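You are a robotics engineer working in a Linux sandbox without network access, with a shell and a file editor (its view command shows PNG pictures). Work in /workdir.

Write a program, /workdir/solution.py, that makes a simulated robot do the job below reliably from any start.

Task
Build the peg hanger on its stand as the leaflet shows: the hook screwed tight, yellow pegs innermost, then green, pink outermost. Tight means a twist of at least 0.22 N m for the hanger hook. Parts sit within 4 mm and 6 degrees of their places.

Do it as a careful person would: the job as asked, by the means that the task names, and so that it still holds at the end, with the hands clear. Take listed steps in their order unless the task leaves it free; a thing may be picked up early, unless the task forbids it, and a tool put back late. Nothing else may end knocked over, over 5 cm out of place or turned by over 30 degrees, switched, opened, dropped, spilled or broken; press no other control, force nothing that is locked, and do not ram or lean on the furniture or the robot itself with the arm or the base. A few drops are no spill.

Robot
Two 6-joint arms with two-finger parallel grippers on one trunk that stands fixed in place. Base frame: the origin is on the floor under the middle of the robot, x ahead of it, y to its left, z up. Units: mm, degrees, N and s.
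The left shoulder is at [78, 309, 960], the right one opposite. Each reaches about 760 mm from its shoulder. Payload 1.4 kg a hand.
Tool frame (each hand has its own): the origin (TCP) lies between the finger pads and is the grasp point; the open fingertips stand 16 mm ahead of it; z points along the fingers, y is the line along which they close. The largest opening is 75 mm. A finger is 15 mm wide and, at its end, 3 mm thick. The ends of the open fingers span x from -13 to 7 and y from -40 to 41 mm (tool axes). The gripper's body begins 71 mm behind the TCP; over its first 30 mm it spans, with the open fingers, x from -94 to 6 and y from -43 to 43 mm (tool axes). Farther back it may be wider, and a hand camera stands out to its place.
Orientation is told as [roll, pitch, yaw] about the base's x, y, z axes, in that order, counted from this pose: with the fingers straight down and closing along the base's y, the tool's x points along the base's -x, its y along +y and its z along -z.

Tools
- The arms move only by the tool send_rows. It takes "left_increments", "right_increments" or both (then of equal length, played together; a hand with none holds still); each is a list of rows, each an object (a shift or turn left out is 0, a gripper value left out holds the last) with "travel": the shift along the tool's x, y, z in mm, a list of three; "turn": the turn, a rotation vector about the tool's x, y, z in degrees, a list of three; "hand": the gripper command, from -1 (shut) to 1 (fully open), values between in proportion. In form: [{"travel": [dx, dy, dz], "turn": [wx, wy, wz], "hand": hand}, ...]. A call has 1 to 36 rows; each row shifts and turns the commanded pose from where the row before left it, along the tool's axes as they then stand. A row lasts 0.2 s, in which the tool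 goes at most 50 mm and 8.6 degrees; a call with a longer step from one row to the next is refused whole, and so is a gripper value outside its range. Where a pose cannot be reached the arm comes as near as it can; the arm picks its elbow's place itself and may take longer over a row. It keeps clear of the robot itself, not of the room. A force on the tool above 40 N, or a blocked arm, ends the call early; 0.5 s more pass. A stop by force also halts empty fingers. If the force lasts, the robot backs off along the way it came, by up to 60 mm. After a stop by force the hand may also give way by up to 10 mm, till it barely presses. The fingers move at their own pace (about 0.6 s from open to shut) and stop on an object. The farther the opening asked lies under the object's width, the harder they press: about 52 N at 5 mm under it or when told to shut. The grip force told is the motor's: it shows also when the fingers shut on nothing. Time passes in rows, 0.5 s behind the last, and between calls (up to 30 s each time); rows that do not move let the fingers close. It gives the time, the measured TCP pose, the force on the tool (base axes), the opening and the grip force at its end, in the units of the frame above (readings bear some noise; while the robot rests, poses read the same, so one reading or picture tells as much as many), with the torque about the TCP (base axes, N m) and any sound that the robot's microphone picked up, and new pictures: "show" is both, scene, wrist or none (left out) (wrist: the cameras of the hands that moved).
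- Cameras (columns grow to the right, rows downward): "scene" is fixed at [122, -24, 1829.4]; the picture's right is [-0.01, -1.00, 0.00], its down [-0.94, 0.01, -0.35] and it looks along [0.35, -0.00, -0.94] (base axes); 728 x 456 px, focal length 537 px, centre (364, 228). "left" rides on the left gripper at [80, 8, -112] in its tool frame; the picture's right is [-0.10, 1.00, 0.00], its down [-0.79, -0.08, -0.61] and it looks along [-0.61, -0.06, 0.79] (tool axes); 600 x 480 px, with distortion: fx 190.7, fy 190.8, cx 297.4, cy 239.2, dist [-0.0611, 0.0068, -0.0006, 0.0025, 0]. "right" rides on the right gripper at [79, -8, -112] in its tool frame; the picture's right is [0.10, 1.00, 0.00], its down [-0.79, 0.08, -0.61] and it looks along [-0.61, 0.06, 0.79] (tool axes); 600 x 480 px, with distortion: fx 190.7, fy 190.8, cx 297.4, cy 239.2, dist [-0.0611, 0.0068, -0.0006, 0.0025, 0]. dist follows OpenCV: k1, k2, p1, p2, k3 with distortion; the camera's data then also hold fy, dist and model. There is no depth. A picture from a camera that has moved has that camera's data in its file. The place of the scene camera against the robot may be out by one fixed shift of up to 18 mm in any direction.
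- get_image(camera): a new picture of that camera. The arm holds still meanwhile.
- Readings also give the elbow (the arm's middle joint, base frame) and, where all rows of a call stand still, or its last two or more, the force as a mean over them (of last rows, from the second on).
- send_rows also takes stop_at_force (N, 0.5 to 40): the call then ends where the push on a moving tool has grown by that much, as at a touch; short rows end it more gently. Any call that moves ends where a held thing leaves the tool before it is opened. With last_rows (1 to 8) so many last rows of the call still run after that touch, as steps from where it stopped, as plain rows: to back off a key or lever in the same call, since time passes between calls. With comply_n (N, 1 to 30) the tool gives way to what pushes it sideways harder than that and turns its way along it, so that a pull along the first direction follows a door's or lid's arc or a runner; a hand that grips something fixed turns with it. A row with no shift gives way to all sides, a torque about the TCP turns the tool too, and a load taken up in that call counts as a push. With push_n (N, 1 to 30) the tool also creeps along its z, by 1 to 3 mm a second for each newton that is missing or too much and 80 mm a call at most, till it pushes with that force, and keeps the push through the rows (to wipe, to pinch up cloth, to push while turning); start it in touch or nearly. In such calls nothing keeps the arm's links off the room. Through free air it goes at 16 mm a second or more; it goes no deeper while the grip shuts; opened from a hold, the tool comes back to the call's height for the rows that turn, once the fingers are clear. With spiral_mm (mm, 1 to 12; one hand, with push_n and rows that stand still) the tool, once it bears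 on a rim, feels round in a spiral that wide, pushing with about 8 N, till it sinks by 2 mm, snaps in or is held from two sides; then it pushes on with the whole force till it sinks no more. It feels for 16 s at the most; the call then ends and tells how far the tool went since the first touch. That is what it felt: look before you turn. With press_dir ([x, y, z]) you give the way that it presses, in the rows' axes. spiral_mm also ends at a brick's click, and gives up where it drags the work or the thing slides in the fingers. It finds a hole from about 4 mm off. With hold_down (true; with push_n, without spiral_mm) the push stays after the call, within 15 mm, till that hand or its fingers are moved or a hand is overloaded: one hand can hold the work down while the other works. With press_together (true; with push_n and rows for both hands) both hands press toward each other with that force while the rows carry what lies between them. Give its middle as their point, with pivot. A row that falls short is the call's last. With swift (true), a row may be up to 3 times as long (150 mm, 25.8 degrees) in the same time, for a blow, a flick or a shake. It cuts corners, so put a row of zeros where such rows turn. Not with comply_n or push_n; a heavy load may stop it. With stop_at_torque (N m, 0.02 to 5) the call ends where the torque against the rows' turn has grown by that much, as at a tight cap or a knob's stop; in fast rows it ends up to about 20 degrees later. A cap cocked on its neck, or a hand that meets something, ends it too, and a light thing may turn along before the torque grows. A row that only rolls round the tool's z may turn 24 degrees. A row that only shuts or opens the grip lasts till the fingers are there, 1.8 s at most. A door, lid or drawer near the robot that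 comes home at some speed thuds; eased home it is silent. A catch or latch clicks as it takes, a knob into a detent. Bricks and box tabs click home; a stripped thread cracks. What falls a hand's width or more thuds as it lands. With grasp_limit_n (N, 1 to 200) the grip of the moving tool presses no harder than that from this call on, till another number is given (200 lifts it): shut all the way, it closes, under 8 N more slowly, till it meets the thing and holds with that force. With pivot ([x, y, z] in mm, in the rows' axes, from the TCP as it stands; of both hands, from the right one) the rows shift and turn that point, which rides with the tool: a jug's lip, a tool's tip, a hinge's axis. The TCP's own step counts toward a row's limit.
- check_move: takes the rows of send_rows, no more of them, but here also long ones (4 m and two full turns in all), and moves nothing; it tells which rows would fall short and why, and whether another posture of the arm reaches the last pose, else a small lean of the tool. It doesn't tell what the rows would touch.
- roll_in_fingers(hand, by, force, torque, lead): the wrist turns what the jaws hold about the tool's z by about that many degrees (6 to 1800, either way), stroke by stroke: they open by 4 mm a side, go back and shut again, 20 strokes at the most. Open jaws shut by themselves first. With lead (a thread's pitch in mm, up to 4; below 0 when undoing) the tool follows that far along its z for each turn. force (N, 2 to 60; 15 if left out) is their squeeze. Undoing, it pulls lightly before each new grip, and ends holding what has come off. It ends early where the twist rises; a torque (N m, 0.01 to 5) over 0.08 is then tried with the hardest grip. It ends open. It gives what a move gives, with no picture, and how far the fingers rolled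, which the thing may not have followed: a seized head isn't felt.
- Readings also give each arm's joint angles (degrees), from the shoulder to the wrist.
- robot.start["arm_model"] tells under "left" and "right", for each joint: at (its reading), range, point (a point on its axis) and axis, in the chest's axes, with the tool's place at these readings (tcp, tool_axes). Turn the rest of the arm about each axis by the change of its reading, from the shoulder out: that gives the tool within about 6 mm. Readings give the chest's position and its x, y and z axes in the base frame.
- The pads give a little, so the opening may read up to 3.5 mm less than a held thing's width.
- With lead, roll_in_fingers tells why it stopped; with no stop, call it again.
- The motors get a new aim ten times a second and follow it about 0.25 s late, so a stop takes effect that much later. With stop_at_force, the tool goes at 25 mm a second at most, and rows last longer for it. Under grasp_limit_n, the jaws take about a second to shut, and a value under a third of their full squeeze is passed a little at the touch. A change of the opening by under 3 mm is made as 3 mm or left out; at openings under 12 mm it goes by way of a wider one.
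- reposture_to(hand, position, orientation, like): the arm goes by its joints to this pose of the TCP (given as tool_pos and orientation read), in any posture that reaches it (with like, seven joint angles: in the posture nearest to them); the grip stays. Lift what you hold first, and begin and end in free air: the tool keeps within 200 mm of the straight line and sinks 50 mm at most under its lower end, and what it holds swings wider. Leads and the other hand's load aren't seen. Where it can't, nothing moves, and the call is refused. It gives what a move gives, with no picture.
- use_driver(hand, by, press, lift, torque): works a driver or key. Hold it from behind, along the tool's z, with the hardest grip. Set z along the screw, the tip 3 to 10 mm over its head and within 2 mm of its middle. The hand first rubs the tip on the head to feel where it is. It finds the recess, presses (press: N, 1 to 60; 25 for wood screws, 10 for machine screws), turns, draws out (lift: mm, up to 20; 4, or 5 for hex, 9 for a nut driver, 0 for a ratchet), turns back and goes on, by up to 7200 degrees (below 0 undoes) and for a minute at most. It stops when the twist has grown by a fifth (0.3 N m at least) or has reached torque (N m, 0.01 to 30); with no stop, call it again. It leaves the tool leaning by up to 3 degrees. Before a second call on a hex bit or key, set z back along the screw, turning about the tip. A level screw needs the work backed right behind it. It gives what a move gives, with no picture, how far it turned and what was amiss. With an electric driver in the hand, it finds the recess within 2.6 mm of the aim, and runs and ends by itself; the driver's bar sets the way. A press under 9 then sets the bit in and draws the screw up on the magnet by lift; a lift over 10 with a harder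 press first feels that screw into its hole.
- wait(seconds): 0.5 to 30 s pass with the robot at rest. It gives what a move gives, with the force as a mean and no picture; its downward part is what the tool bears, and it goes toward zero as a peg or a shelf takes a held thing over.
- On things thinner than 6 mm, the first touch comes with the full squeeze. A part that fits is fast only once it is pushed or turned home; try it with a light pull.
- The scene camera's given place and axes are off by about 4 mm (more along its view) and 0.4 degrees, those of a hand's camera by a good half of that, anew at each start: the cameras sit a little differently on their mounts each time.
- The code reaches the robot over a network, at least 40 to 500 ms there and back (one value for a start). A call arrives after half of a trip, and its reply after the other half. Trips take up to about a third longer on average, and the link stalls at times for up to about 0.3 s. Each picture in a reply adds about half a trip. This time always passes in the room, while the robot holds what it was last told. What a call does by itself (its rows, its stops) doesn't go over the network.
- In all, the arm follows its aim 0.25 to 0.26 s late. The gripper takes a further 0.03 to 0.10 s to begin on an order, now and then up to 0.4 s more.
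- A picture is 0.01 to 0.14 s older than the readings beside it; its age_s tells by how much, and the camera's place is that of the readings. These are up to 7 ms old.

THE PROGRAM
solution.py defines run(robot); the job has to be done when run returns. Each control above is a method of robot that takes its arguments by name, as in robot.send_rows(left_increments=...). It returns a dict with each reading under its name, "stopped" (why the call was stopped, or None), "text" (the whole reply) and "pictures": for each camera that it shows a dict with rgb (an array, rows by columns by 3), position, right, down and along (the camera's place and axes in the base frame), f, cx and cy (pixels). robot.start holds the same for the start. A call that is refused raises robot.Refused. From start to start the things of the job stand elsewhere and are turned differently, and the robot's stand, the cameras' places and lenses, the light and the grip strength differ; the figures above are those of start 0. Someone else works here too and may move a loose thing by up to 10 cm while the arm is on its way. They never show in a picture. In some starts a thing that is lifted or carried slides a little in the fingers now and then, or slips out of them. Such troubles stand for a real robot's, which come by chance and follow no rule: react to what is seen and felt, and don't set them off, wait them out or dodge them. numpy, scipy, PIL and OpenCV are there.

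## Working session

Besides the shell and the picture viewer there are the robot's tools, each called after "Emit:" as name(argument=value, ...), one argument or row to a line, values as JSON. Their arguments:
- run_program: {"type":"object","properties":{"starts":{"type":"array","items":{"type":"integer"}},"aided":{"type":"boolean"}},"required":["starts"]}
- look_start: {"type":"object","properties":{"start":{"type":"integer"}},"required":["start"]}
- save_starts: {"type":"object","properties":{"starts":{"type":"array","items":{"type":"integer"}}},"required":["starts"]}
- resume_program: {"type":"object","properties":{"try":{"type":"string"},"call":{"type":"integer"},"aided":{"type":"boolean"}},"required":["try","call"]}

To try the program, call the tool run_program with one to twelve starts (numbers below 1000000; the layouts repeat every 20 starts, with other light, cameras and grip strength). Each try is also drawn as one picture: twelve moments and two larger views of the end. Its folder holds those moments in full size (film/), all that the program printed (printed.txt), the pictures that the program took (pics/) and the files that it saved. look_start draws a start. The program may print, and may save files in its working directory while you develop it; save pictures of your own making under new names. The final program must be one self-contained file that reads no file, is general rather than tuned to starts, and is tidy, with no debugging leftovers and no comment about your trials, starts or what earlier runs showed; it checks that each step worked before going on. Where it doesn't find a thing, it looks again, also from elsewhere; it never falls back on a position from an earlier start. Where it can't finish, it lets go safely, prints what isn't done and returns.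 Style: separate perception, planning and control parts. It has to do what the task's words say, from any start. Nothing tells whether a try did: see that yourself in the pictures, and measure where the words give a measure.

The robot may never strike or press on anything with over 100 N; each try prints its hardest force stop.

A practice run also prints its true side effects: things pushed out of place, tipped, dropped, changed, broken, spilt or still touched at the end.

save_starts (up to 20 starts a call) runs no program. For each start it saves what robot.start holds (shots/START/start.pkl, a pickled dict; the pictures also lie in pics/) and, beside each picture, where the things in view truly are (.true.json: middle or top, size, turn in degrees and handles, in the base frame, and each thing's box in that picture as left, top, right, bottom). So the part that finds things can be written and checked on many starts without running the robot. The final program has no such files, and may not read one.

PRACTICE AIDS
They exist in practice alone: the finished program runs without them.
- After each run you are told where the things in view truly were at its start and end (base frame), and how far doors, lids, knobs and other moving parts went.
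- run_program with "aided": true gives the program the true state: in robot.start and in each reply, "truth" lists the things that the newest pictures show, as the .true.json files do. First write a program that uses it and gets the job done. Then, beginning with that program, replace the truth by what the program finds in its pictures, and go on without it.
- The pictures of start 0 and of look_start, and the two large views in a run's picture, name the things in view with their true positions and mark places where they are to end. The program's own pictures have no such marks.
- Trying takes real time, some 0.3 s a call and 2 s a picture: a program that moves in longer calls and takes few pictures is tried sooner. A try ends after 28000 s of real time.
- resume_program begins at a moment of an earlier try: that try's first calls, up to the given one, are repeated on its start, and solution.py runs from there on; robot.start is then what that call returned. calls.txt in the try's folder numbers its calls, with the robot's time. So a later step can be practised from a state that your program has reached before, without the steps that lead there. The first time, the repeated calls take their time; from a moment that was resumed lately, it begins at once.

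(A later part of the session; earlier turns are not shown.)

```bash
cd /workdir; cat src/d_world.py
```

```text
class Belief:
    """A Kalman filter over the robot's calibration and the poses of all things."""

    def __init__(self):
        self.mean, self.covariance, self.used = np.zeros(300), np.zeros((300, 300)), 0

    def add(self, sigma, mean=0.0):
        block = slice(self.used, self.used + len(sigma))
        self.used, self.mean[block] = block.stop, mean
        self.loosen(block, sigma)
        return block

    def rows(self, block, matrix):
        """A Jacobian that is this matrix on the block and zero elsewhere."""
        jacobian = np.zeros((len(matrix), len(self.mean)))
        jacobian[:, block] = matrix
        return jacobian

    def spread_of(self, jacobian):
        return jacobian @ self.covariance @ jacobian.T

    def loosen(self, block, sigma):
        self.covariance[block, block] += np.diag(np.square(sigma))

    def redefine(self, block, jacobian, sigma):
        """Makes the block's error a function of all errors, plus fresh noise."""
        own, cross = self.spread_of(jacobian), jacobian @ self.covariance
        self.covariance[block], self.covariance[:, block] = cross, cross.T
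        self.covariance[block, block] = own
        self.loosen(block, sigma)

    def update(self, jacobian, surprise, noise):
        cross = self.covariance @ jacobian.T
        gain = cross @ np.linalg.inv(jacobian @ cross + noise)
        self.mean += gain @ surprise
        self.covariance -= gain @ cross.T
        self.covariance = (self.covariance + self.covariance.T) / 2


def told_pose(readings, side):
    rotation = Rotation.from_euler("xyz", readings[side + "_orientation"], degrees=True).as_matrix()
    return pose(rotation @ np.diag([-1.0, 1, -1]), readings[side + "_tool_pos"])


class Limb:
    """Where one arm truly is, given what its motors read."""
    PLAY = np.array([0.14, 0.09, 0.06, 0.12, 0.16, 0.12])
    MASSES = np.array([1.2, 1.0, 0.5, 0.8])
    CARRIED_BY = np.triu(np.ones((4, 4)))[[0, 0, 1, 2, 3, 3]]

    def __init__(self, side, start, belief):
        self.side, self.belief = side, belief
        self.linkage = Linkage(start["arm_model"][side], np.array(start["chest position"]))
        self.mount = inverse(told_pose(start, side)) @ View(side, start["pictures"][side]).told
        self.offsets = belief.add([2.0] * 6)
        self.sag = belief.add([0, 0.05, 0.08, 0.25, 0.5, 0.8], [0, 0.02, 0.06, 0.28, 0.68, 1.5])
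        self.footing = belief.add([4, 4, 4, 0.8, 0.8, 0])
        self.mount_error = belief.add(spread(1.5, 0.3))
        self.play = belief.add(self.PLAY)
        self.joints, self.opening = self.linkage.backward(told_pose(start, side)), 75.0

    def note(self, joints):
        """Takes new motor angles; the play in the joints is then another."""
        travel = np.abs(joints - self.joints).max()
        if travel > 0.12:
            self.belief.mean[self.play] *= 0.4
            self.belief.redefine(self.play, self.belief.rows(self.play, 0.4 * np.eye(6)), 0.92 * self.PLAY)
            self.belief.loosen(self.offsets, [0.004 * np.sqrt(travel)] * 6)
        self.joints = joints

    def gravity(self, joints):
        """The torque of the arm's own weight about each joint, N m."""
        tool, points, axes = self.linkage.chain(joints)
        centres = np.array([points[1:3].mean(0), points[2:4].mean(0), points[4], apply(tool, np.array([-35, 0, -90]))])
        moments = np.cross(centres[None] - points[:, None], -0.0098 * Z) @ axes[..., None]
        return (moments[..., 0] * self.MASSES * self.CARRIED_BY).sum(1)

    def bend(self, joints):
        """By how much the links stand off the motors' angles."""
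        mean = self.belief.mean
        return mean[self.offsets] + mean[self.sag] * self.gravity(joints)

    def base(self):
        foot = pose(position=self.linkage.base)
        return nudge(foot, self.belief.mean[self.footing]) @ inverse(foot)

    def chain(self, joints):
        tool, points, _ = self.linkage.chain(joints + self.bend(joints))
        base = self.base()
        return base @ tool, apply(base, points)

    def tool(self):
        """The tool's pose now and its Jacobian on the belief."""
        angles = self.joints + self.bend(self.joints) + self.belief.mean[self.play]
        tool, slopes, rows = self.base() @ self.linkage.forward(angles), self.linkage.jacobian(angles), self.belief.rows
        return tool, (rows(self.offsets, slopes) + rows(self.play, slopes)
                      + rows(self.sag, slopes * self.gravity(self.joints))
                      + rows(self.footing, carried(tool[:3, 3] - self.linkage.base)))

    def attached(self, place, block):
        """Pose and Jacobian of something fixed to the tool, whose own error is in this block."""
        tool, jacobian = self.tool()
        place = tool @ nudge(place, self.belief.mean[block])
        return place, carried(place[:3, 3] - tool[:3, 3]) @ jacobian + self.belief.rows(block, turned(tool))

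    def rough_joints(self, tools):
        return self.linkage.backward(inverse(self.base()) @ tools) - self.belief.mean[self.offsets]

    def joints_for(self, tool):
        """The motor angles that truly put the tool there."""
        angles = self.linkage.backward(inverse(self.base()) @ tool)
        return angles - self.bend(angles - self.belief.mean[self.offsets])

    def bodies(self, joints=None, opening=None):
        tool, points = self.chain(self.joints if joints is None else joints)
        hand = gripper(self.opening if opening is None else opening)
        return [(body, tool @ place) for body, place in hand] + links(points)


@dataclass(eq=False)
class Thing:
    """One real thing; its place is in its holder's tool frame while it is held.  Home: seen to be right in its seat."""
    part: Part
    colour: str
    block: slice
    place: np.ndarray = None
    holder: Limb = None
    seat: "Seat" = None
    home: bool = False
    loose: bool = True

    def __str__(self):
        return f"{self.colour} {self.part.name}"


@dataclass(eq=False)
class Seat:
    """A place for a part on another thing: its poses there, how deep it goes in, its leading point,
    and how far it has to be screwed on before it stays."""
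    base: Thing
    poses: list
    depth: float
    tip: np.ndarray
    screw: float = 0


class World:
    """What is known of the robot and the things on the table."""

    def __init__(self, start):
        self.belief = Belief()
        self.limbs = {side: Limb(side, start, self.belief) for side in ("left", "right")}
        self.scene_error = self.belief.add(spread(11, 0.4))
        self.things = []

    def new(self, part, colour, loose=True):
        self.things.append(Thing(part, colour, self.belief.add(np.zeros(6)), loose=loose))
        return self.things[-1]

    def known(self, *left_out):
        return [thing for thing in self.things if thing.place is not None and thing not in left_out]

    def locate(self, thing):
        if thing.holder:
            return thing.holder.attached(thing.place, thing.block)
        return nudge(thing.place, self.belief.mean[thing.block]), self.belief.rows(thing.block, np.eye(6))

    def pose(self, thing):
        return self.locate(thing)[0] if thing.holder else nudge(thing.place, self.belief.mean[thing.block])

    def grip(self, thing):
        """A held thing's pose in the tool frame."""
        return nudge(thing.place, self.belief.mean[thing.block])

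    def put(self, thing, place, sigma, like=None, holder=None):
        """Sets a thing's pose, as uncertain as the given (pose, Jacobian) that it hangs on, and sigma more."""
        jacobian = np.zeros((6, len(self.belief.mean)))
        if like:
            jacobian = carried(place[:3, 3] - like[0][:3, 3]) @ like[1]
        if holder:
            tool, of_tool = holder.tool()
            jacobian = turned(tool).T @ (jacobian - carried(place[:3, 3] - tool[:3, 3]) @ of_tool)
            place = inverse(tool) @ place
        thing.place, thing.holder, thing.seat, thing.home, self.belief.mean[thing.block] = place, holder, None, False, 0
        self.belief.redefine(thing.block, jacobian, sigma)

    def held_by(self, limb):
        return next((thing for thing in self.things if thing.holder is limb), None)

    def view(self, camera, picture):
        view = View(camera, picture)
        if camera in self.limbs:
            limb = self.limbs[camera]
            limb.note(limb.linkage.backward(view.told @ inverse(limb.mount)))
        return view

    def camera(self, view):
        if view.camera in self.limbs:
            limb = self.limbs[view.camera]
            return limb.attached(limb.mount, limb.mount_error)
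        return nudge(view.told, self.belief.mean[self.scene_error]), self.belief.rows(self.scene_error, np.eye(6))

    def matcher(self, view, thing):
        view.pose = self.camera(view)[0]
        screens = [(other.part.body, self.pose(other), -0.15) for other in self.known(thing)]
        for side, limb in self.limbs.items():
            bodies = limb.bodies()
            screens += [(*body, 1.5) for body in bodies[:3]] if side == view.camera else [(*body, 6) for body in bodies]
        alike = [(other.part.body, self.pose(other), 2) for other in self.known(thing) if other.colour == thing.colour]
        return Matcher(view, thing.part, thing.colour, screens, alike)

    def relation(self, view, thing):
        """A thing's pose, and the Jacobian of its twist as the camera would see it."""
        (place, of_thing), (camera, of_camera) = self.locate(thing), self.camera(view)
        return place, of_thing - carried(place[:3, 3] - camera[:3, 3]) @ of_camera

    def mishap(self, thing):
        """The covariance of a slip between the pads or, for a thing at rest, of a small knock."""
        if not thing.holder:
            return np.diag(spread(3.5, 4) ** 2)
        tool = thing.holder.tool()[0]
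        root = carried(self.pose(thing)[:3, 3] - apply(tool, 10 * Z)) @ turned(tool) * (3.5, 1, 3.5, 2.5, 9, 2.5)
        return root @ root.T

    def measure(self, view, thing, sought=True):
        """Updates the belief by the thing's look in a picture.  True: seen; False: not there; None: out of sight.

        A thing that is not sought, only seen in passing, counts only if it is about where it was expected.
        """
        place, jacobian = self.relation(view, thing)
        expected, matcher = self.belief.spread_of(jacobian), self.matcher(view, thing)
        if not view.shows(apply(place, thing.part.body.core)).any():
            return None
        fit = matcher.fit(place, 2 * expected + np.diag(spread(0.5, 0.5) ** 2))
        for reach, doubtful in ((0.3, 0.75), (1, 0.68), (1, 0.6), (4, GOOD_FIT)):
            if sought and fit and fit.quality < doubtful:
                wide = matcher.fit(place, 2 * expected + reach * self.mishap(thing))
                fit = wide if wide and wide.quality > fit.quality + 0.04 + 0.03 * reach else fit
        TRACE(view, thing, fit, place, expected)
        if fit is None or fit.quality < (0.8 if thing.holder else 1) * GOOD_FIT:
            return False if fit and fit.seen > 0.45 else None
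        return self.absorb(view, thing, fit, sought)

    def absorb(self, view, thing, fit, sought=True):
        """Takes in a fit; one far off what was expected means that the thing, or else the hand, has shifted."""
        place, jacobian = self.relation(view, thing)
        moved = between(place, fit.pose)
        surprise = moved + fit.pull
        if surprise @ np.linalg.solve(self.belief.spread_of(jacobian) + fit.covariance, surprise) > (25 if sought else 18):
            if not sought:
                return None
            if thing.holder:
                axes = turned(thing.holder.tool()[0])
                self.belief.covariance[thing.block, thing.block] += axes.T @ self.mishap(thing) @ axes
            elif thing.loose:
                self.jostle(thing, spread(norm(moved[:3]) + 0.5, norm(moved[3:]) + 0.5))
                if thing.seat and thing.seat.base.seat:
                    self.jostle(thing.seat.base, spread(0.3, 2))
            elif view.camera in self.limbs:
                self.belief.loosen(self.limbs[view.camera].play, 3 * Limb.PLAY)
        self.belief.update(jacobian, surprise, fit.covariance)
        return True

    def discover(self, view, things, rests, area=TABLE_AREA):
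        """Hunts a picture for things of one kind that have no known place."""
        missing = [thing for thing in things if thing.place is None]
        if not missing:
            return
        part, colour = missing[0].part, missing[0].colour
        claimed = [(other.part.body, self.pose(other), 8 if other.part is LEAFLET else 4) for other in self.known()
                   if other.colour == colour or other.part is LEAFLET]
        yaws = np.arange(0, 360 / part.symmetry, np.clip(800 / part.body.radius, 8, 20))
        matcher = self.matcher(view, missing[0])
        for fit in matcher.hunt(rests, yaws, claimed, area, 6 + 3 * len(missing)):
            place = laid(rests, fit.pose, view.pose[:3, 3])
            if missing and fit.quality > GOOD_FIT + 0.05 and fit.seen > 0.5 and self.vacant(part, place):
                thing = missing.pop(0)
                self.put(thing, place, RESTING * spread(30, 30) + spread(0.5, 0.3))
                self.absorb(view, thing, fit)

    def square_up(self, view, stand):
        """Finds how the stand's tenon is turned, which only a close picture tells."""
        (place, jacobian), matcher = self.locate(stand), Matcher(view, TENON, stand.colour, [])
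        view.pose, jacobian[5] = self.camera(view)[0], 0
        place = max((place @ at(yaw=yaw) for yaw in range(-45, 45, 2)), key=matcher.contrast)
        self.put(stand, place, (0, 0, 0, 0, 0, 4), (place, jacobian))

    def misfit(self, thing, seat):
        """How far the thing is from its place at the seat's mouth, and the Jacobian of that."""
        (place, of_thing), (base, of_base) = self.locate(thing), self.locate(seat.base)
        point, home = (apply(frame, seat.tip + seat.depth * Z) for frame in (place, base @ seat.poses[0]))
        return point - home, (carried(point - place[:3, 3]) @ of_thing - carried(home - base[:3, 3]) @ of_base)[:3]

    def judge(self, thing):
        """Notes whether a thing sits in its seat, straight and all the way down; if so, each of the two tells of the other."""
        miss, jacobian = self.misfit(thing, thing.seat)
        tilt = lean(inverse(self.pose(thing.seat.base)) @ self.pose(thing))
        thing.home = norm(miss[:2]) < 4 and miss[2] < 4.5 and tilt < 8
        LOG("JUDGE", thing, miss, tilt, thing.home)
        if thing.home:
            self.belief.update(jacobian, -miss, np.diag([0.6, 0.6, 1.2]) ** 2)

    def occupant(self, seat):
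        return next((thing for thing in self.things if thing.seat is seat), None)

    def filled(self, seat):
        return any(thing.seat is seat and thing.home for thing in self.things)

    def stack(self, thing):
        """A thing and all that sits on it."""
        return [thing] + [rider for other in self.things if other.seat and other.seat.base is thing for rider in self.stack(other)]

    def forget(self, thing):
        for rider in self.stack(thing):
            rider.place = rider.seat = rider.holder = None

    def expect(self, view, things, seat):
        """Looks whether one of these things whose place is unknown is in this seat."""
        thing = next((thing for thing in things if thing.place is None), None)
        if thing is None or seat.base.place is None or self.occupant(seat):
            return
        for local in seat.poses[::3]:
            self.put(thing, self.pose(seat.base) @ local, (1.2, 1.2, 0.4, 1, 1, 6), self.locate(seat.base))
            seen = self.measure(view, thing)
            if seen:
                thing.seat = seat
                return self.judge(thing)
            self.forget(thing)
            if seen is None:
                return

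    def read_holes(self, view, seats, pegs):
        """Looks which colour of peg is in each of these seats."""
        for seat in (seat for seat in seats if seat.base.place is not None):
            view.pose = self.camera(view)[0]
            head = view.cells(apply(self.pose(seat.base) @ seat.poses[0], PEG.body.core * (1, 1, 0)))
            colour = max(PEG_COLOURS, key=lambda name: view.colours[name][head].mean())
            if view.colours[colour][head].mean() > 0.4:
                self.expect(view, [peg for peg in pegs if peg.colour == colour], seat)

    def jostle(self, thing, sigma, pivot=np.zeros(3)):
        """Notes that a thing may have shifted, with all that sits on it, about this point of it."""
        pivot = apply(self.pose(thing), pivot)
        slopes = sum(self.belief.rows(rider.block, carried(self.pose(rider)[:3, 3] - pivot).T) for rider in self.stack(thing))
        self.belief.covariance += slopes.T @ np.diag(np.square(sigma)) @ slopes

    def vacant(self, part, place):
        core = apply(place, part.body.core)
        return all((other.part.body.distance(apply(inverse(self.pose(other)), core)) < 0).mean() < 0.2
                   for other in self.known())


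def laid(rests, place, eye):
    """The nearest way of resting on the table, slid along the line of sight."""
    rest = max(rests, key=lambda rest: rest[2, :3] @ place[2, :3])
    ray = place[:3, 3] - eye
    spot = place[:3, 3] + ray * (TABLE + rest[2, 3] - place[2, 3]) / ray[2]
    return pose(rot(yaw_of(place @ inverse(rest)) * Z) @ rest[:3, :3], spot)


def TRACE(*arguments):
    pass
```

```bash
cd /workdir; cat src/e_planning.py
```

```text
# ======================================================================================
# Planning
# ======================================================================================

FULL_OPENING = 75.0
JOINT_MARGIN = 3.5
HOOK_TILTS = (45, 50, 55)


@dataclass(eq=False)
class Grasp:
    """The tool's pose in a part's frame, the part's width there, and how good a hold that is.

    The plain grasps are a thinner set for searches over many places.
    """
    tool: np.ndarray
    width: float
    worth: float
    plain: bool = False

    @property
    def opening(self):
        return min(FULL_OPENING, self.width + (20 if self.width > 30 else 13))


def pinches(point, width, worth, bites, yaws, plain=True, tilts=range(-180, 180, 5)):
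    """Grasps that close on a point across the part's z; a bite is how far the tips reach past it."""
    return [Grasp(at(*point, yaw + half) @ pose(rot((180 - tilt) * Y)) @ at(1 + 0.15 * (bite - 4), 0, bite - 16),
                  width, worth + 0.06 * bite, plain and tilt % 10 == 0 and bite == bites[0])
            for yaw, half, tilt, bite in itertools.product(yaws, (0, 180), tilts, bites)]


def dipped(grasp, depth):
    """The grasp moved along the part's z until the fingertips reach so far below its origin."""
    tips = apply(grasp.tool, np.array([(x, 0, z) for x, z, _ in FINGER_TIP[:2]]))
    return Grasp(shifted(grasp.tool, (-depth - tips[:, 2].min()) * Z), grasp.width, grasp.worth, grasp.plain)


def part_grasps():
    hub = [grasp for yaw in (0, 90) for x in (-14, 0, 14)
           for grasp in pinches(rot(yaw * Z) @ (x, 0, 18), 52, 1 - abs(x) / 30, (10,), [yaw], x == 0)]
    hub += pinches((0, 0, STUD_TOP - 9), 9.4, -1, (8,), range(0, 180, 30))
    hub += pinches((0, 0, STUD_TOP - 4), 9.4, -1.5, (4, 7), range(0, 180, 10), tilts=range(54, 72, 2))
    arm = [grasp for x in (-64, -57, -50, -43) for grasp in pinches((x, 0, -4), 19.7, 1, (7, 4, 11), [0], x == -57)]
    arm += pinches((RINGS[0], 0, -4), 29.8, 0.2, (7, 9), [0])
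    arm += pinches((RINGS[0], 0, -4), 29.8, -0.1, (7, 9), (-20, -10, 10, 20), tilts=range(-40, 41, 5))
    hook = pinches((0, 0, HOOK_EYE), 44, 1, (12,), [90], tilts=HOOK_TILTS)
    hook += pinches((0, 0, HOOK_EYE - 2), 7.5, 1, (16,), [0], tilts=HOOK_TILTS)
    peg = [dipped(grasp, depth) for yaw in range(0, 180, 15) for depth in (8, 7)
           for grasp in pinches((0, 0, 0), 22.2, depth / 4 - 1, (5,), [yaw], yaw % 30 == 0 and depth == 8, range(-110, 111, 5))]
    return {HUB: hub, ARM: arm, HOOK: hook, PEG: peg}


GRASPS = part_grasps()


class Obstacles:
    """The table and everything on it, as a cloud of points."""

    def __init__(self, world, bodies=()):
        things = [thing for thing in world.known() if not thing.holder]
        clouds = [apply(world.pose(thing), thing.part.body.cloud) for thing in things]
        clouds += [apply(place, body.corners) for body, place in bodies]
        self.owners = np.repeat([id(thing) for thing in things] + [0] * len(bodies), [len(cloud) for cloud in clouds])
        self.cloud = np.vstack(clouds)
        self.tree = cKDTree(self.cloud)
        self.slabs = [(thing.part.body, inverse(world.pose(thing))) for thing in things if thing.part in (RACK, LEAFLET)]

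    def clearance(self, bodies, horizon=25.0, but=None):
        corners = np.vstack([apply(place, body.corners) for body, place in bodies])
        least = min(horizon, corners[:, 2].min() - TABLE, *(body.distance(apply(back, corners)).min() for body, back in self.slabs))
        for body, place in bodies:
            near = np.array(self.tree.query_ball_point(apply(place, body.centre), body.radius + max(least, 0)), int)
            near = near[self.owners[near] != id(but)]
            if len(near):
                least = min(least, body.distance(apply(inverse(place), self.cloud[near])).min())
        return least

    def elbow_room(self, tool, opening, depth, but, least):
        """A score for the space round the gripper there and on its ways in and out."""
        shifts = [0 * Z, 0.6 * way_in(tool)] + [share * way_out(depth, tool) for share in (0.5, 1)]
        bodies = [hand_at(shifted(tool, shift), opening) for shift in shifts]
        fingers = self.clearance([body for hand in bodies for body in hand[:2]], 5, but)
        if fingers < least:
            return -np.inf
        rest = self.clearance([body for hand in bodies for body in hand[2:]], 15, but)
        return -np.inf if rest < 5 else (fingers - 5) / 3 + (rest - 15) / 15


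def hand_at(tool, opening):
    return [(body, tool @ place) for body, place in gripper(opening)]


@functools.cache
def fits(part, grasp):
    """Whether the fingers can shut on the part there, even if a little off, without meeting it elsewhere first."""
    cloud = apply(inverse(grasp.tool), part.body.cloud)
    cloud = np.vstack([cloud + (x, 0, -1.5) for x in both(2.5)])
    gaps = [body.distance(apply(inverse(place), cloud)).min() for body, place in gripper(grasp.width + 2)]
    return min(gaps[:2]) > 0 and min(gaps[2:]) > 3


def way_in(tools):
    """The shift to where an empty hand waits before a grasp and after it: upward and toward the wrist."""
    return 40 * unit(Z - tools[..., :3, 2])


def way_out(depths, tools):
    """The shift that lifts a part straight out of a seat so deep, or off the table."""
    depths = np.asarray(depths, float)[..., None]
    return np.where(depths > 0, (depths + 18) * Z, 1.2 * way_in(tools))


def ease(limb, tools, depths):
    """A score for working at these tool poses; minus infinity where the arm cannot."""
    scores, tilt = np.full(tools.shape[:-2], -np.inf, np.float32), np.arccos(np.clip(-tools[..., 2, 2], -1, 1)) / RAD
    down = tilt < 85
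    low, high = tools[down], tools[down]
    high[:, :3, 3] += way_out(np.broadcast_to(depths, down.shape)[down], low)
    room = np.minimum(*(limb.linkage.room(limb.rough_joints(poses)) for poses in (low, high))) - JOINT_MARGIN
    scores[down] = np.where(room > 0, np.minimum(room, 20) / 25 - np.maximum(tilt[down] - 35, 0) / 40, -np.inf)
    return scores


def free_turn(limb, tool, centre):
    """How many degrees the arm can swing the tool clockwise round an upright axis."""
    room = limb.linkage.room(limb.rough_joints(np.array([swung(tool, centre, -angle) for angle in range(130)])))
    return int(np.cumprod(room > 2).sum())


def lookout(limb, point, heading, tilt):
    """A tool pose at this point and heading, tilted about as asked, that the arm can take."""
    tilts = sorted(range(0, 75, 5), key=lambda other: abs(other - tilt))
    tools = at(*point, heading) @ np.array([pose(rot((180 - other) * Y)) for other in tilts])
    return tools[np.minimum(limb.linkage.room(limb.rough_joints(tools)), 2 * JOINT_MARGIN).argmax()]


@dataclass
class Station:
    """A pose that a part has or may get: on the table, or in a seat."""
    seat: Seat
    pose: np.ndarray
    thing: Thing = None

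    @property
    def depth(self):
        return self.seat.depth if self.seat else 0


@dataclass
class Carry:
    """One pick and place: which hand takes which thing how, and where it brings it."""
    thing: Thing
    limb: Limb
    grasp: Grasp
    goal: Station
    score: float


class Planner:
    LEG_COST, FAIR = 4.5, -3.3

    def __init__(self, world):
        self.world = world

    def stations(self, seat):
        return [Station(seat, self.world.pose(seat.base) @ local) for local in seat.poses]

    def table_stations(self, part, obstacles):
        """Ways to lay the part on free places of the table."""
        grid = np.stack(np.meshgrid(*map(np.arange, *TABLE_AREA, (40, 40)), [TABLE]), -1).reshape(-1, 3)
        stations = []
        for rest, yaw in itertools.product(part.rests[:1], range(0, 360 // part.symmetry, 15)):
            base = at(yaw=yaw) @ rest
            points = apply(base, part.body.core[:25]) + grid[:, None]
            gaps = obstacles.tree.query(points, distance_upper_bound=50)[0].min(1)
            inside = ((points[..., :2] > TABLE_AREA[0] + 20) & (points[..., :2] < TABLE_AREA[1] - 150)).all((1, 2))
            stations += [Station(None, shifted(base, spot)) for spot in grid[(gaps > 40) & inside]]
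        return stations

    def plan(self, things, seat, stopovers=(), grip=None):
        """The first carry on the best way to bring one of the things to the seat, or None."""
        part, obstacles, goals = things[0].part, Obstacles(self.world), self.stations(seat)
        best = self.search(obstacles, things, goals, [], [] if grip else GRASPS[part], grip)
        if best is None or best.score < self.FAIR:
            stops = [station for other in stopovers for station in self.stations(other)]
            plain = [grasp for grasp in GRASPS[part] if grasp.plain]
            other = self.search(obstacles, things, goals, stops or self.table_stations(part, obstacles), plain, grip)
            best = max(filter(None, (best, other)), key=lambda carry: carry.score, default=None)
        return best

    def search(self, obstacles, things, goals, stops, grasps, grip):
        """Finds the best chain of carries; the room for the gripper is checked only along chains that look best."""
        starts = [Station(thing.seat, self.world.pose(thing), thing) for thing in things]
        stations, grasps, part = starts + goals + stops, grasps + [grip] * bool(grip), things[0].part
        tools = np.array([station.pose for station in stations])[:, None] @ np.array([grasp.tool for grasp in grasps])
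        depths = np.array([station.depth for station in stations])[:, None]
        holds = list(itertools.product(self.world.limbs.values(), grasps))
        scores = np.hstack([ease(limb, tools, depths) for limb in self.world.limbs.values()])
        for index, goal in enumerate(goals, len(starts)):
            if goal.seat.screw:
                screwed = swung(tools[index], goal.pose[:3, 3], -goal.seat.screw)
                scores[index] += np.hstack([ease(limb, screwed, goal.depth) for limb in self.world.limbs.values()])
        if grip:
            held = np.array([grasp is grip and limb is things[0].holder for limb, grasp in holds])
            scores[0], scores[:, [grasp is grip for _, grasp in holds] & ~held] = np.where(held, 0, -np.inf), -np.inf
        usable = np.flatnonzero(np.isfinite(scores).sum(0) > 1)
        scores, holds = scores[:, usable], [holds[index] for index in usable]
        worths = np.array([grasp.worth - self.LEG_COST for _, grasp in holds], np.float32)
        best, checked = None, {(0, hold) for hold in range(len(holds)) if grip}
        for trial in range(900 if holds else 0):
            hope, chain = best_chain(scores, worths, len(starts), len(goals), 4 if stops else 1)
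            if hope <= (best.score + 0.003 * trial if best else -np.inf):
                break
            for index, hold in set(chain) - checked:
                station, grasp = stations[index], holds[hold][1]
                tool = station.pose @ grasp.tool
                if grasp is not grip and not fits(part, grasp):
                    scores[:, hold] = -np.inf
                    break
                room = obstacles.elbow_room(tool, grasp.opening, station.depth, station.thing,
                                            -3 if grasp is grip and not station.seat else 1.2)
                scores[index, hold] += room
                if index >= len(starts) + len(goals) and room < -0.5:
                    scores[index] -= 0.1
                checked.add((index, hold))
            score = sum(scores[index, hold] + worths[hold] / 2 for index, hold in chain)
            if score > (best.score if best else -np.inf):
                best = Carry(stations[chain[0][0]].thing, *holds[chain[0][1]], stations[chain[1][0]], score)
        return best

    def route(self, limb, target, opening=None):
        """Joint waypoints from where the arm is to the target that keep clear of everything."""
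        held = self.world.held_by(limb)
        other = next(other for other in self.world.limbs.values() if other is not limb)
        obstacles, start = Obstacles(self.world, other.bodies()), limb.joints

        def clearance(joints):
            bodies = limb.bodies(joints, opening)
            if held:
                bodies.append((held.part.body, limb.chain(joints)[0] @ self.world.grip(held)))
            return obstacles.clearance(bodies)

        ends = [(limb.chain(joints)[0][:3, 3], clearance(joints)) for joints in (start, target)]

        def shortfall(waypoints, enough):
            worst = 0
            for joints in RANDOM.permutation(spaced(limb.linkage, [start] + waypoints, 10, 5)):
                position = limb.linkage.forward(joints + limb.bend(joints))[:3, 3]
                wanted = min([22] + [gap - 3 + 0.25 * norm(position - end) for end, gap in ends])
                worst = max(worst, wanted - clearance(joints))
                if worst >= enough:
                    break
            return worst

        best, least = None, np.inf
        for waypoints in self.detours(limb, start, target):
            short = shortfall(waypoints, least)
            if short < least:
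                best, least = waypoints, short
            if least <= 0:
                break
        return best if least < 12 else None

    @staticmethod
    def detours(limb, start, target):
        """Ways from start to target: straight, then ever higher and nearer to the arm's base."""
        linkage = limb.linkage

        def over(joints, rise, back):
            tool = linkage.forward(joints)
            inward = unit((linkage.base - tool[:3, 3]) * (1, 1, 0))
            for more in (0, 30, 60, 100):
                tip = rot(0.2 * more * np.cross(Z, inward))
                via = linkage.backward(pose(tip @ tool[:3, :3], tool[:3, 3] + rise * Z + (back + more / 3) * inward))
                if linkage.room(via) > 2:
                    break
            return np.clip(via, linkage.limits[:, 0] + 2, linkage.limits[:, 1] - 2)

        yield [target]
        for rise, back in ((30, 0), (70, 0), (30, 80), (110, 0), (70, 80), (160, 40), (20, 160), (110, 160)):
            first, last = over(start, rise, back), over(target, rise, back)
            yield from ([first, target], [last, target], [first, last, target])
            if back:
                yield [over(start, rise, 0), first, last, over(target, rise, 0), target]


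def spaced(linkage, waypoints, step, turn):
    """Joint angles along the waypoints, so close that the tool moves about a step or a turn between them."""
    path = []
    for start, end in zip(waypoints, waypoints[1:]):
        twists = np.array([linkage.jacobian(start + share * (end - start)) @ (end - start) for share in (0, 0.5, 1)])
        count = int(max(norm(twists[:, :3]).max() / step, norm(twists[:, 3:]).max() / turn)) + 1
        path += list(np.linspace(start, end, count + 1)[1:])
    return path


def best_chain(scores, worths, starts, goals, legs):
    """The best score, and its pairs of station and hold, on the way from a start to a goal in so many legs at most.

    The rows of scores are the starts, then the goals, then stops on the way; its columns are the holds.
    """
    value, arrivals, departures = np.full(len(scores), -np.inf, np.float32), [], []
    for _ in range(legs):
        value[:starts], value[starts:starts + goals] = -np.inf, 0
        arriving = scores + value[:, None]
        leaving = scores + (arriving.max(0) + worths)
        value = leaving.max(1)
        arrivals.insert(0, arriving)
        departures.insert(0, leaving)
    station, chain = value[:starts].argmax(), []
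    for arriving, leaving in zip(arrivals, departures):
        hold = leaving[station].argmax()
        chain.append((station, hold))
        station = arriving[:, hold].argmax()
        chain.append((station, hold))
        if station < starts + goals:
            break
    return value[:starts].max(), chain
```

```bash
cd /workdir; cat src/f_control.py
```

```text
# ======================================================================================
# Control
# ======================================================================================

class Setback(Exception):
    """A step did not work; the job looks again and tries anew."""


class Resistance(Setback):
    """A turn has met with the torque at which it was to stop."""


class Hand:
    """Drives one soft arm.  Its joints stick, so fine moves carry a small tremor that dies away."""
    STIFFNESS = np.array([80, 80, 80, 10, 10, 10]) * RAD
    FRICTION = np.array([0.25, 0.2, 0.25, 0.42, 0.55, 0.38])
    FRICTION_PER_LOAD = np.array([0, 0.09, 0.06, 0.25, 0.2, 0])
    TREMOR_SIGNS = np.array([1, 1, -1, -1, -1, 1])

    def __init__(self, robot, world, side):
        self.robot, self.world, self.side = robot, world, side
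        self.limb = world.limbs[side]
        self.linkage = self.limb.linkage
        self.aim, self.target = told_pose(robot.start, side), self.limb.joints
        self.reply, self.refuge, self.misses = robot.start, None, np.zeros((0, 6))

    def take(self, reply):
        self.reply = reply
        NOTE(self, reply)
        for side, limb in self.world.limbs.items():
            limb.note(limb.linkage.backward(told_pose(reply, side)))
            limb.opening = reply[side + "_gripper_width"]
        if reply["stopped"]:
            self.aim, self.target = told_pose(reply, self.side), self.limb.joints
            raise (Resistance if "torque grew" in reply["stopped"] else Setback)(reply["stopped"])
        if "out of reach" in reply["text"]:
            self.anchor()
            raise Setback("the arm fell short")

    def anchor(self):
        """Makes the robot's commanded pose known: the rows only add to it."""
        self.aim, self.target = told_pose(self.reply, self.side), self.limb.joints
        self.take(self.robot.reposture_to(hand=self.side, position=self.reply[self.side + "_tool_pos"],
                                          orientation=self.reply[self.side + "_orientation"],
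                                          like=self.reply[self.side + "_joint angles"]))

    def send(self, path, opening=None, **options):
        """Commands these joint angles, one after the other."""
        rows = []
        for joints in path:
            limits = self.linkage.limits
            goal = self.linkage.forward(np.clip(joints, limits[:, 0] + (1, 1, -3, 1, 1, 1), limits[:, 1] - 1))
            goal = shifted(goal, self.trim(goal[:3, 3]))
            start, twist = self.aim, between(self.aim, goal)
            count = int(max(norm(twist[:3]) / 48, norm(twist[3:]) / 8.3)) + 1
            for share in np.arange(1, count + 1) / count:
                ahead = nudge(start, share * twist)
                step = between(np.eye(4), inverse(self.aim) @ ahead)
                rows.append({"travel": step[:3].tolist(), "turn": step[3:].tolist()})
                self.aim = ahead
        if opening is not None:
            rows[0]["hand"] = 2 * opening / FULL_OPENING - 1
        for first in range(0, len(rows), 36):
            self.take(self.robot.send_rows(**{self.side + "_increments": rows[first:first + 36]}, **options))

    def trembling(self, path, calming=10, strength=1.6):
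        """The path with a tremor on it, which fades while the arm stays at its end."""
        sizes = np.r_[np.full(len(path), strength), np.linspace(strength, 0.55, calming), 0]
        path = list(path) + [path[-1]] * (calming + 1)
        tremor = self.TREMOR_SIGNS * (self.FRICTION + self.FRICTION_PER_LOAD * np.abs(self.limb.gravity(self.target)))
        return [joints + tremor * size * (-1) ** row for row, (joints, size) in enumerate(zip(path, sizes))]

    def tool(self):
        return self.limb.tool()[0]

    def sweep(self, waypoints, opening=None):
        """A quick move through free air that ends slowly."""
        path = spaced(self.linkage, [self.target] + waypoints, 30, 7)
        quick, slow = path[:-1], spaced(self.linkage, ([self.target] + path)[-2:], 6, 2)
        self.target = waypoints[-1]
        self.send(quick + self.trembling(slow, 7), opening)
        miss = self.correct()
        if norm(miss[:3]) > 15 or norm(miss[3:]) > 3:
            self.misses = self.misses[1:]
            self.anchor()
            raise Setback("the arm did not get there")

    def correct(self):
        """At rest in free air: gives the twist that is missing to the target, and allows for it from now on."""
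        tool = self.linkage.forward(self.limb.joints)
        miss, trim = between(tool, self.linkage.forward(self.target)), self.trim(tool[:3, 3])
        LOG("  miss", self.side, miss, trim, self.target)
        self.misses = np.vstack([np.r_[tool[:3, 3], np.clip(miss[:3] + trim, -8, 8)], self.misses])
        return miss

    def trim(self, position):
        """The shift of the command that makes up for the misses noted lately near this position."""
        weights = 0.75 ** np.arange(len(self.misses)) * np.exp(-0.5 * (norm(self.misses[:, :3] - position) / 70) ** 2)
        return weights @ self.misses[:, 3:] / (weights.sum() + 0.9)

    def line(self, goal, step, wobble):
        start = self.limb.chain(self.target)[0]
        twist = between(start, goal)
        count = int(1.3 * max(norm(twist[:3]), 2 * norm(twist[3:])) / step) + 1
        tools = [shifted(nudge(start, twist * np.sin(row / count * np.pi / 2)), wobble * np.sqrt(row / count) * rot(50 * row * Z) @ X)
                 for row in range(1, count)]
        return [self.limb.joints_for(tool) for tool in tools + [goal]]

    def glide(self, goal, step=4.0, force=0.0, calming=10, wobble=0.0):
        """A straight move that ends slowly; it may spiral round its line and may end pressing down with a force."""
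        path = self.line(goal, step, wobble)
        if self.linkage.room(path[-1]) < min(-1, self.linkage.room(self.target) - 1):
            raise Setback("the arm does not reach that far")
        self.target = path[-1]
        self.send(self.trembling(path + [self.pressing(self.target, force)] * bool(force), calming))

    def turn(self, centre, angle, force, stop_at_torque=None):
        """Swings the tool round an upright axis while it presses down; with no torque to stop at, it trembles."""
        start, count = self.limb.chain(self.target)[0], int(abs(angle) / 3) + 1
        path = [self.limb.joints_for(swung(start, centre, angle * (row + 1) / count)) for row in range(count)]
        self.target, path = path[-1], [self.pressing(joints, force) for joints in path]
        if stop_at_torque:
            self.send(path, stop_at_torque=stop_at_torque)
        else:
            self.send(self.trembling(path, 7))

    def pressing(self, joints, force):
        """The command, a little past these angles, at which the tool bears down with this force."""
        return joints - self.linkage.jacobian(joints)[2] * force / RAD / 1000 / self.STIFFNESS

    def settle(self, goal, across, upright, point=None, tries=3):
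        """Brings the tool, or a point that it carries, to rest at the goal in free air."""
        point = goal[:3, 3] if point is None else point
        for _ in range(tries):
            self.glide(goal, 8)
            miss = carried(point - goal[:3, 3]) @ self.correct()
            if norm(miss[:2]) < across and abs(miss[2]) < upright:
                return

    def withdraw(self):
        """Goes straight back to where the hand was last in free air."""
        self.glide(self.limb.chain(self.refuge)[0], 7, calming=3)
        self.refuge = None

    def relax(self):
        """Takes all load off the arm where it stands."""
        self.target = self.limb.joints
        self.send(self.trembling([self.target], 4, 0.9))

    def fingers(self, opening):
        self.send([self.target] * 5, opening)

    def view(self):
        return self.world.view(self.side, self.robot.get_image(camera=self.side)["pictures"][self.side])


def LOG(*arguments):
    pass


def NOTE(*arguments):
    pass
```

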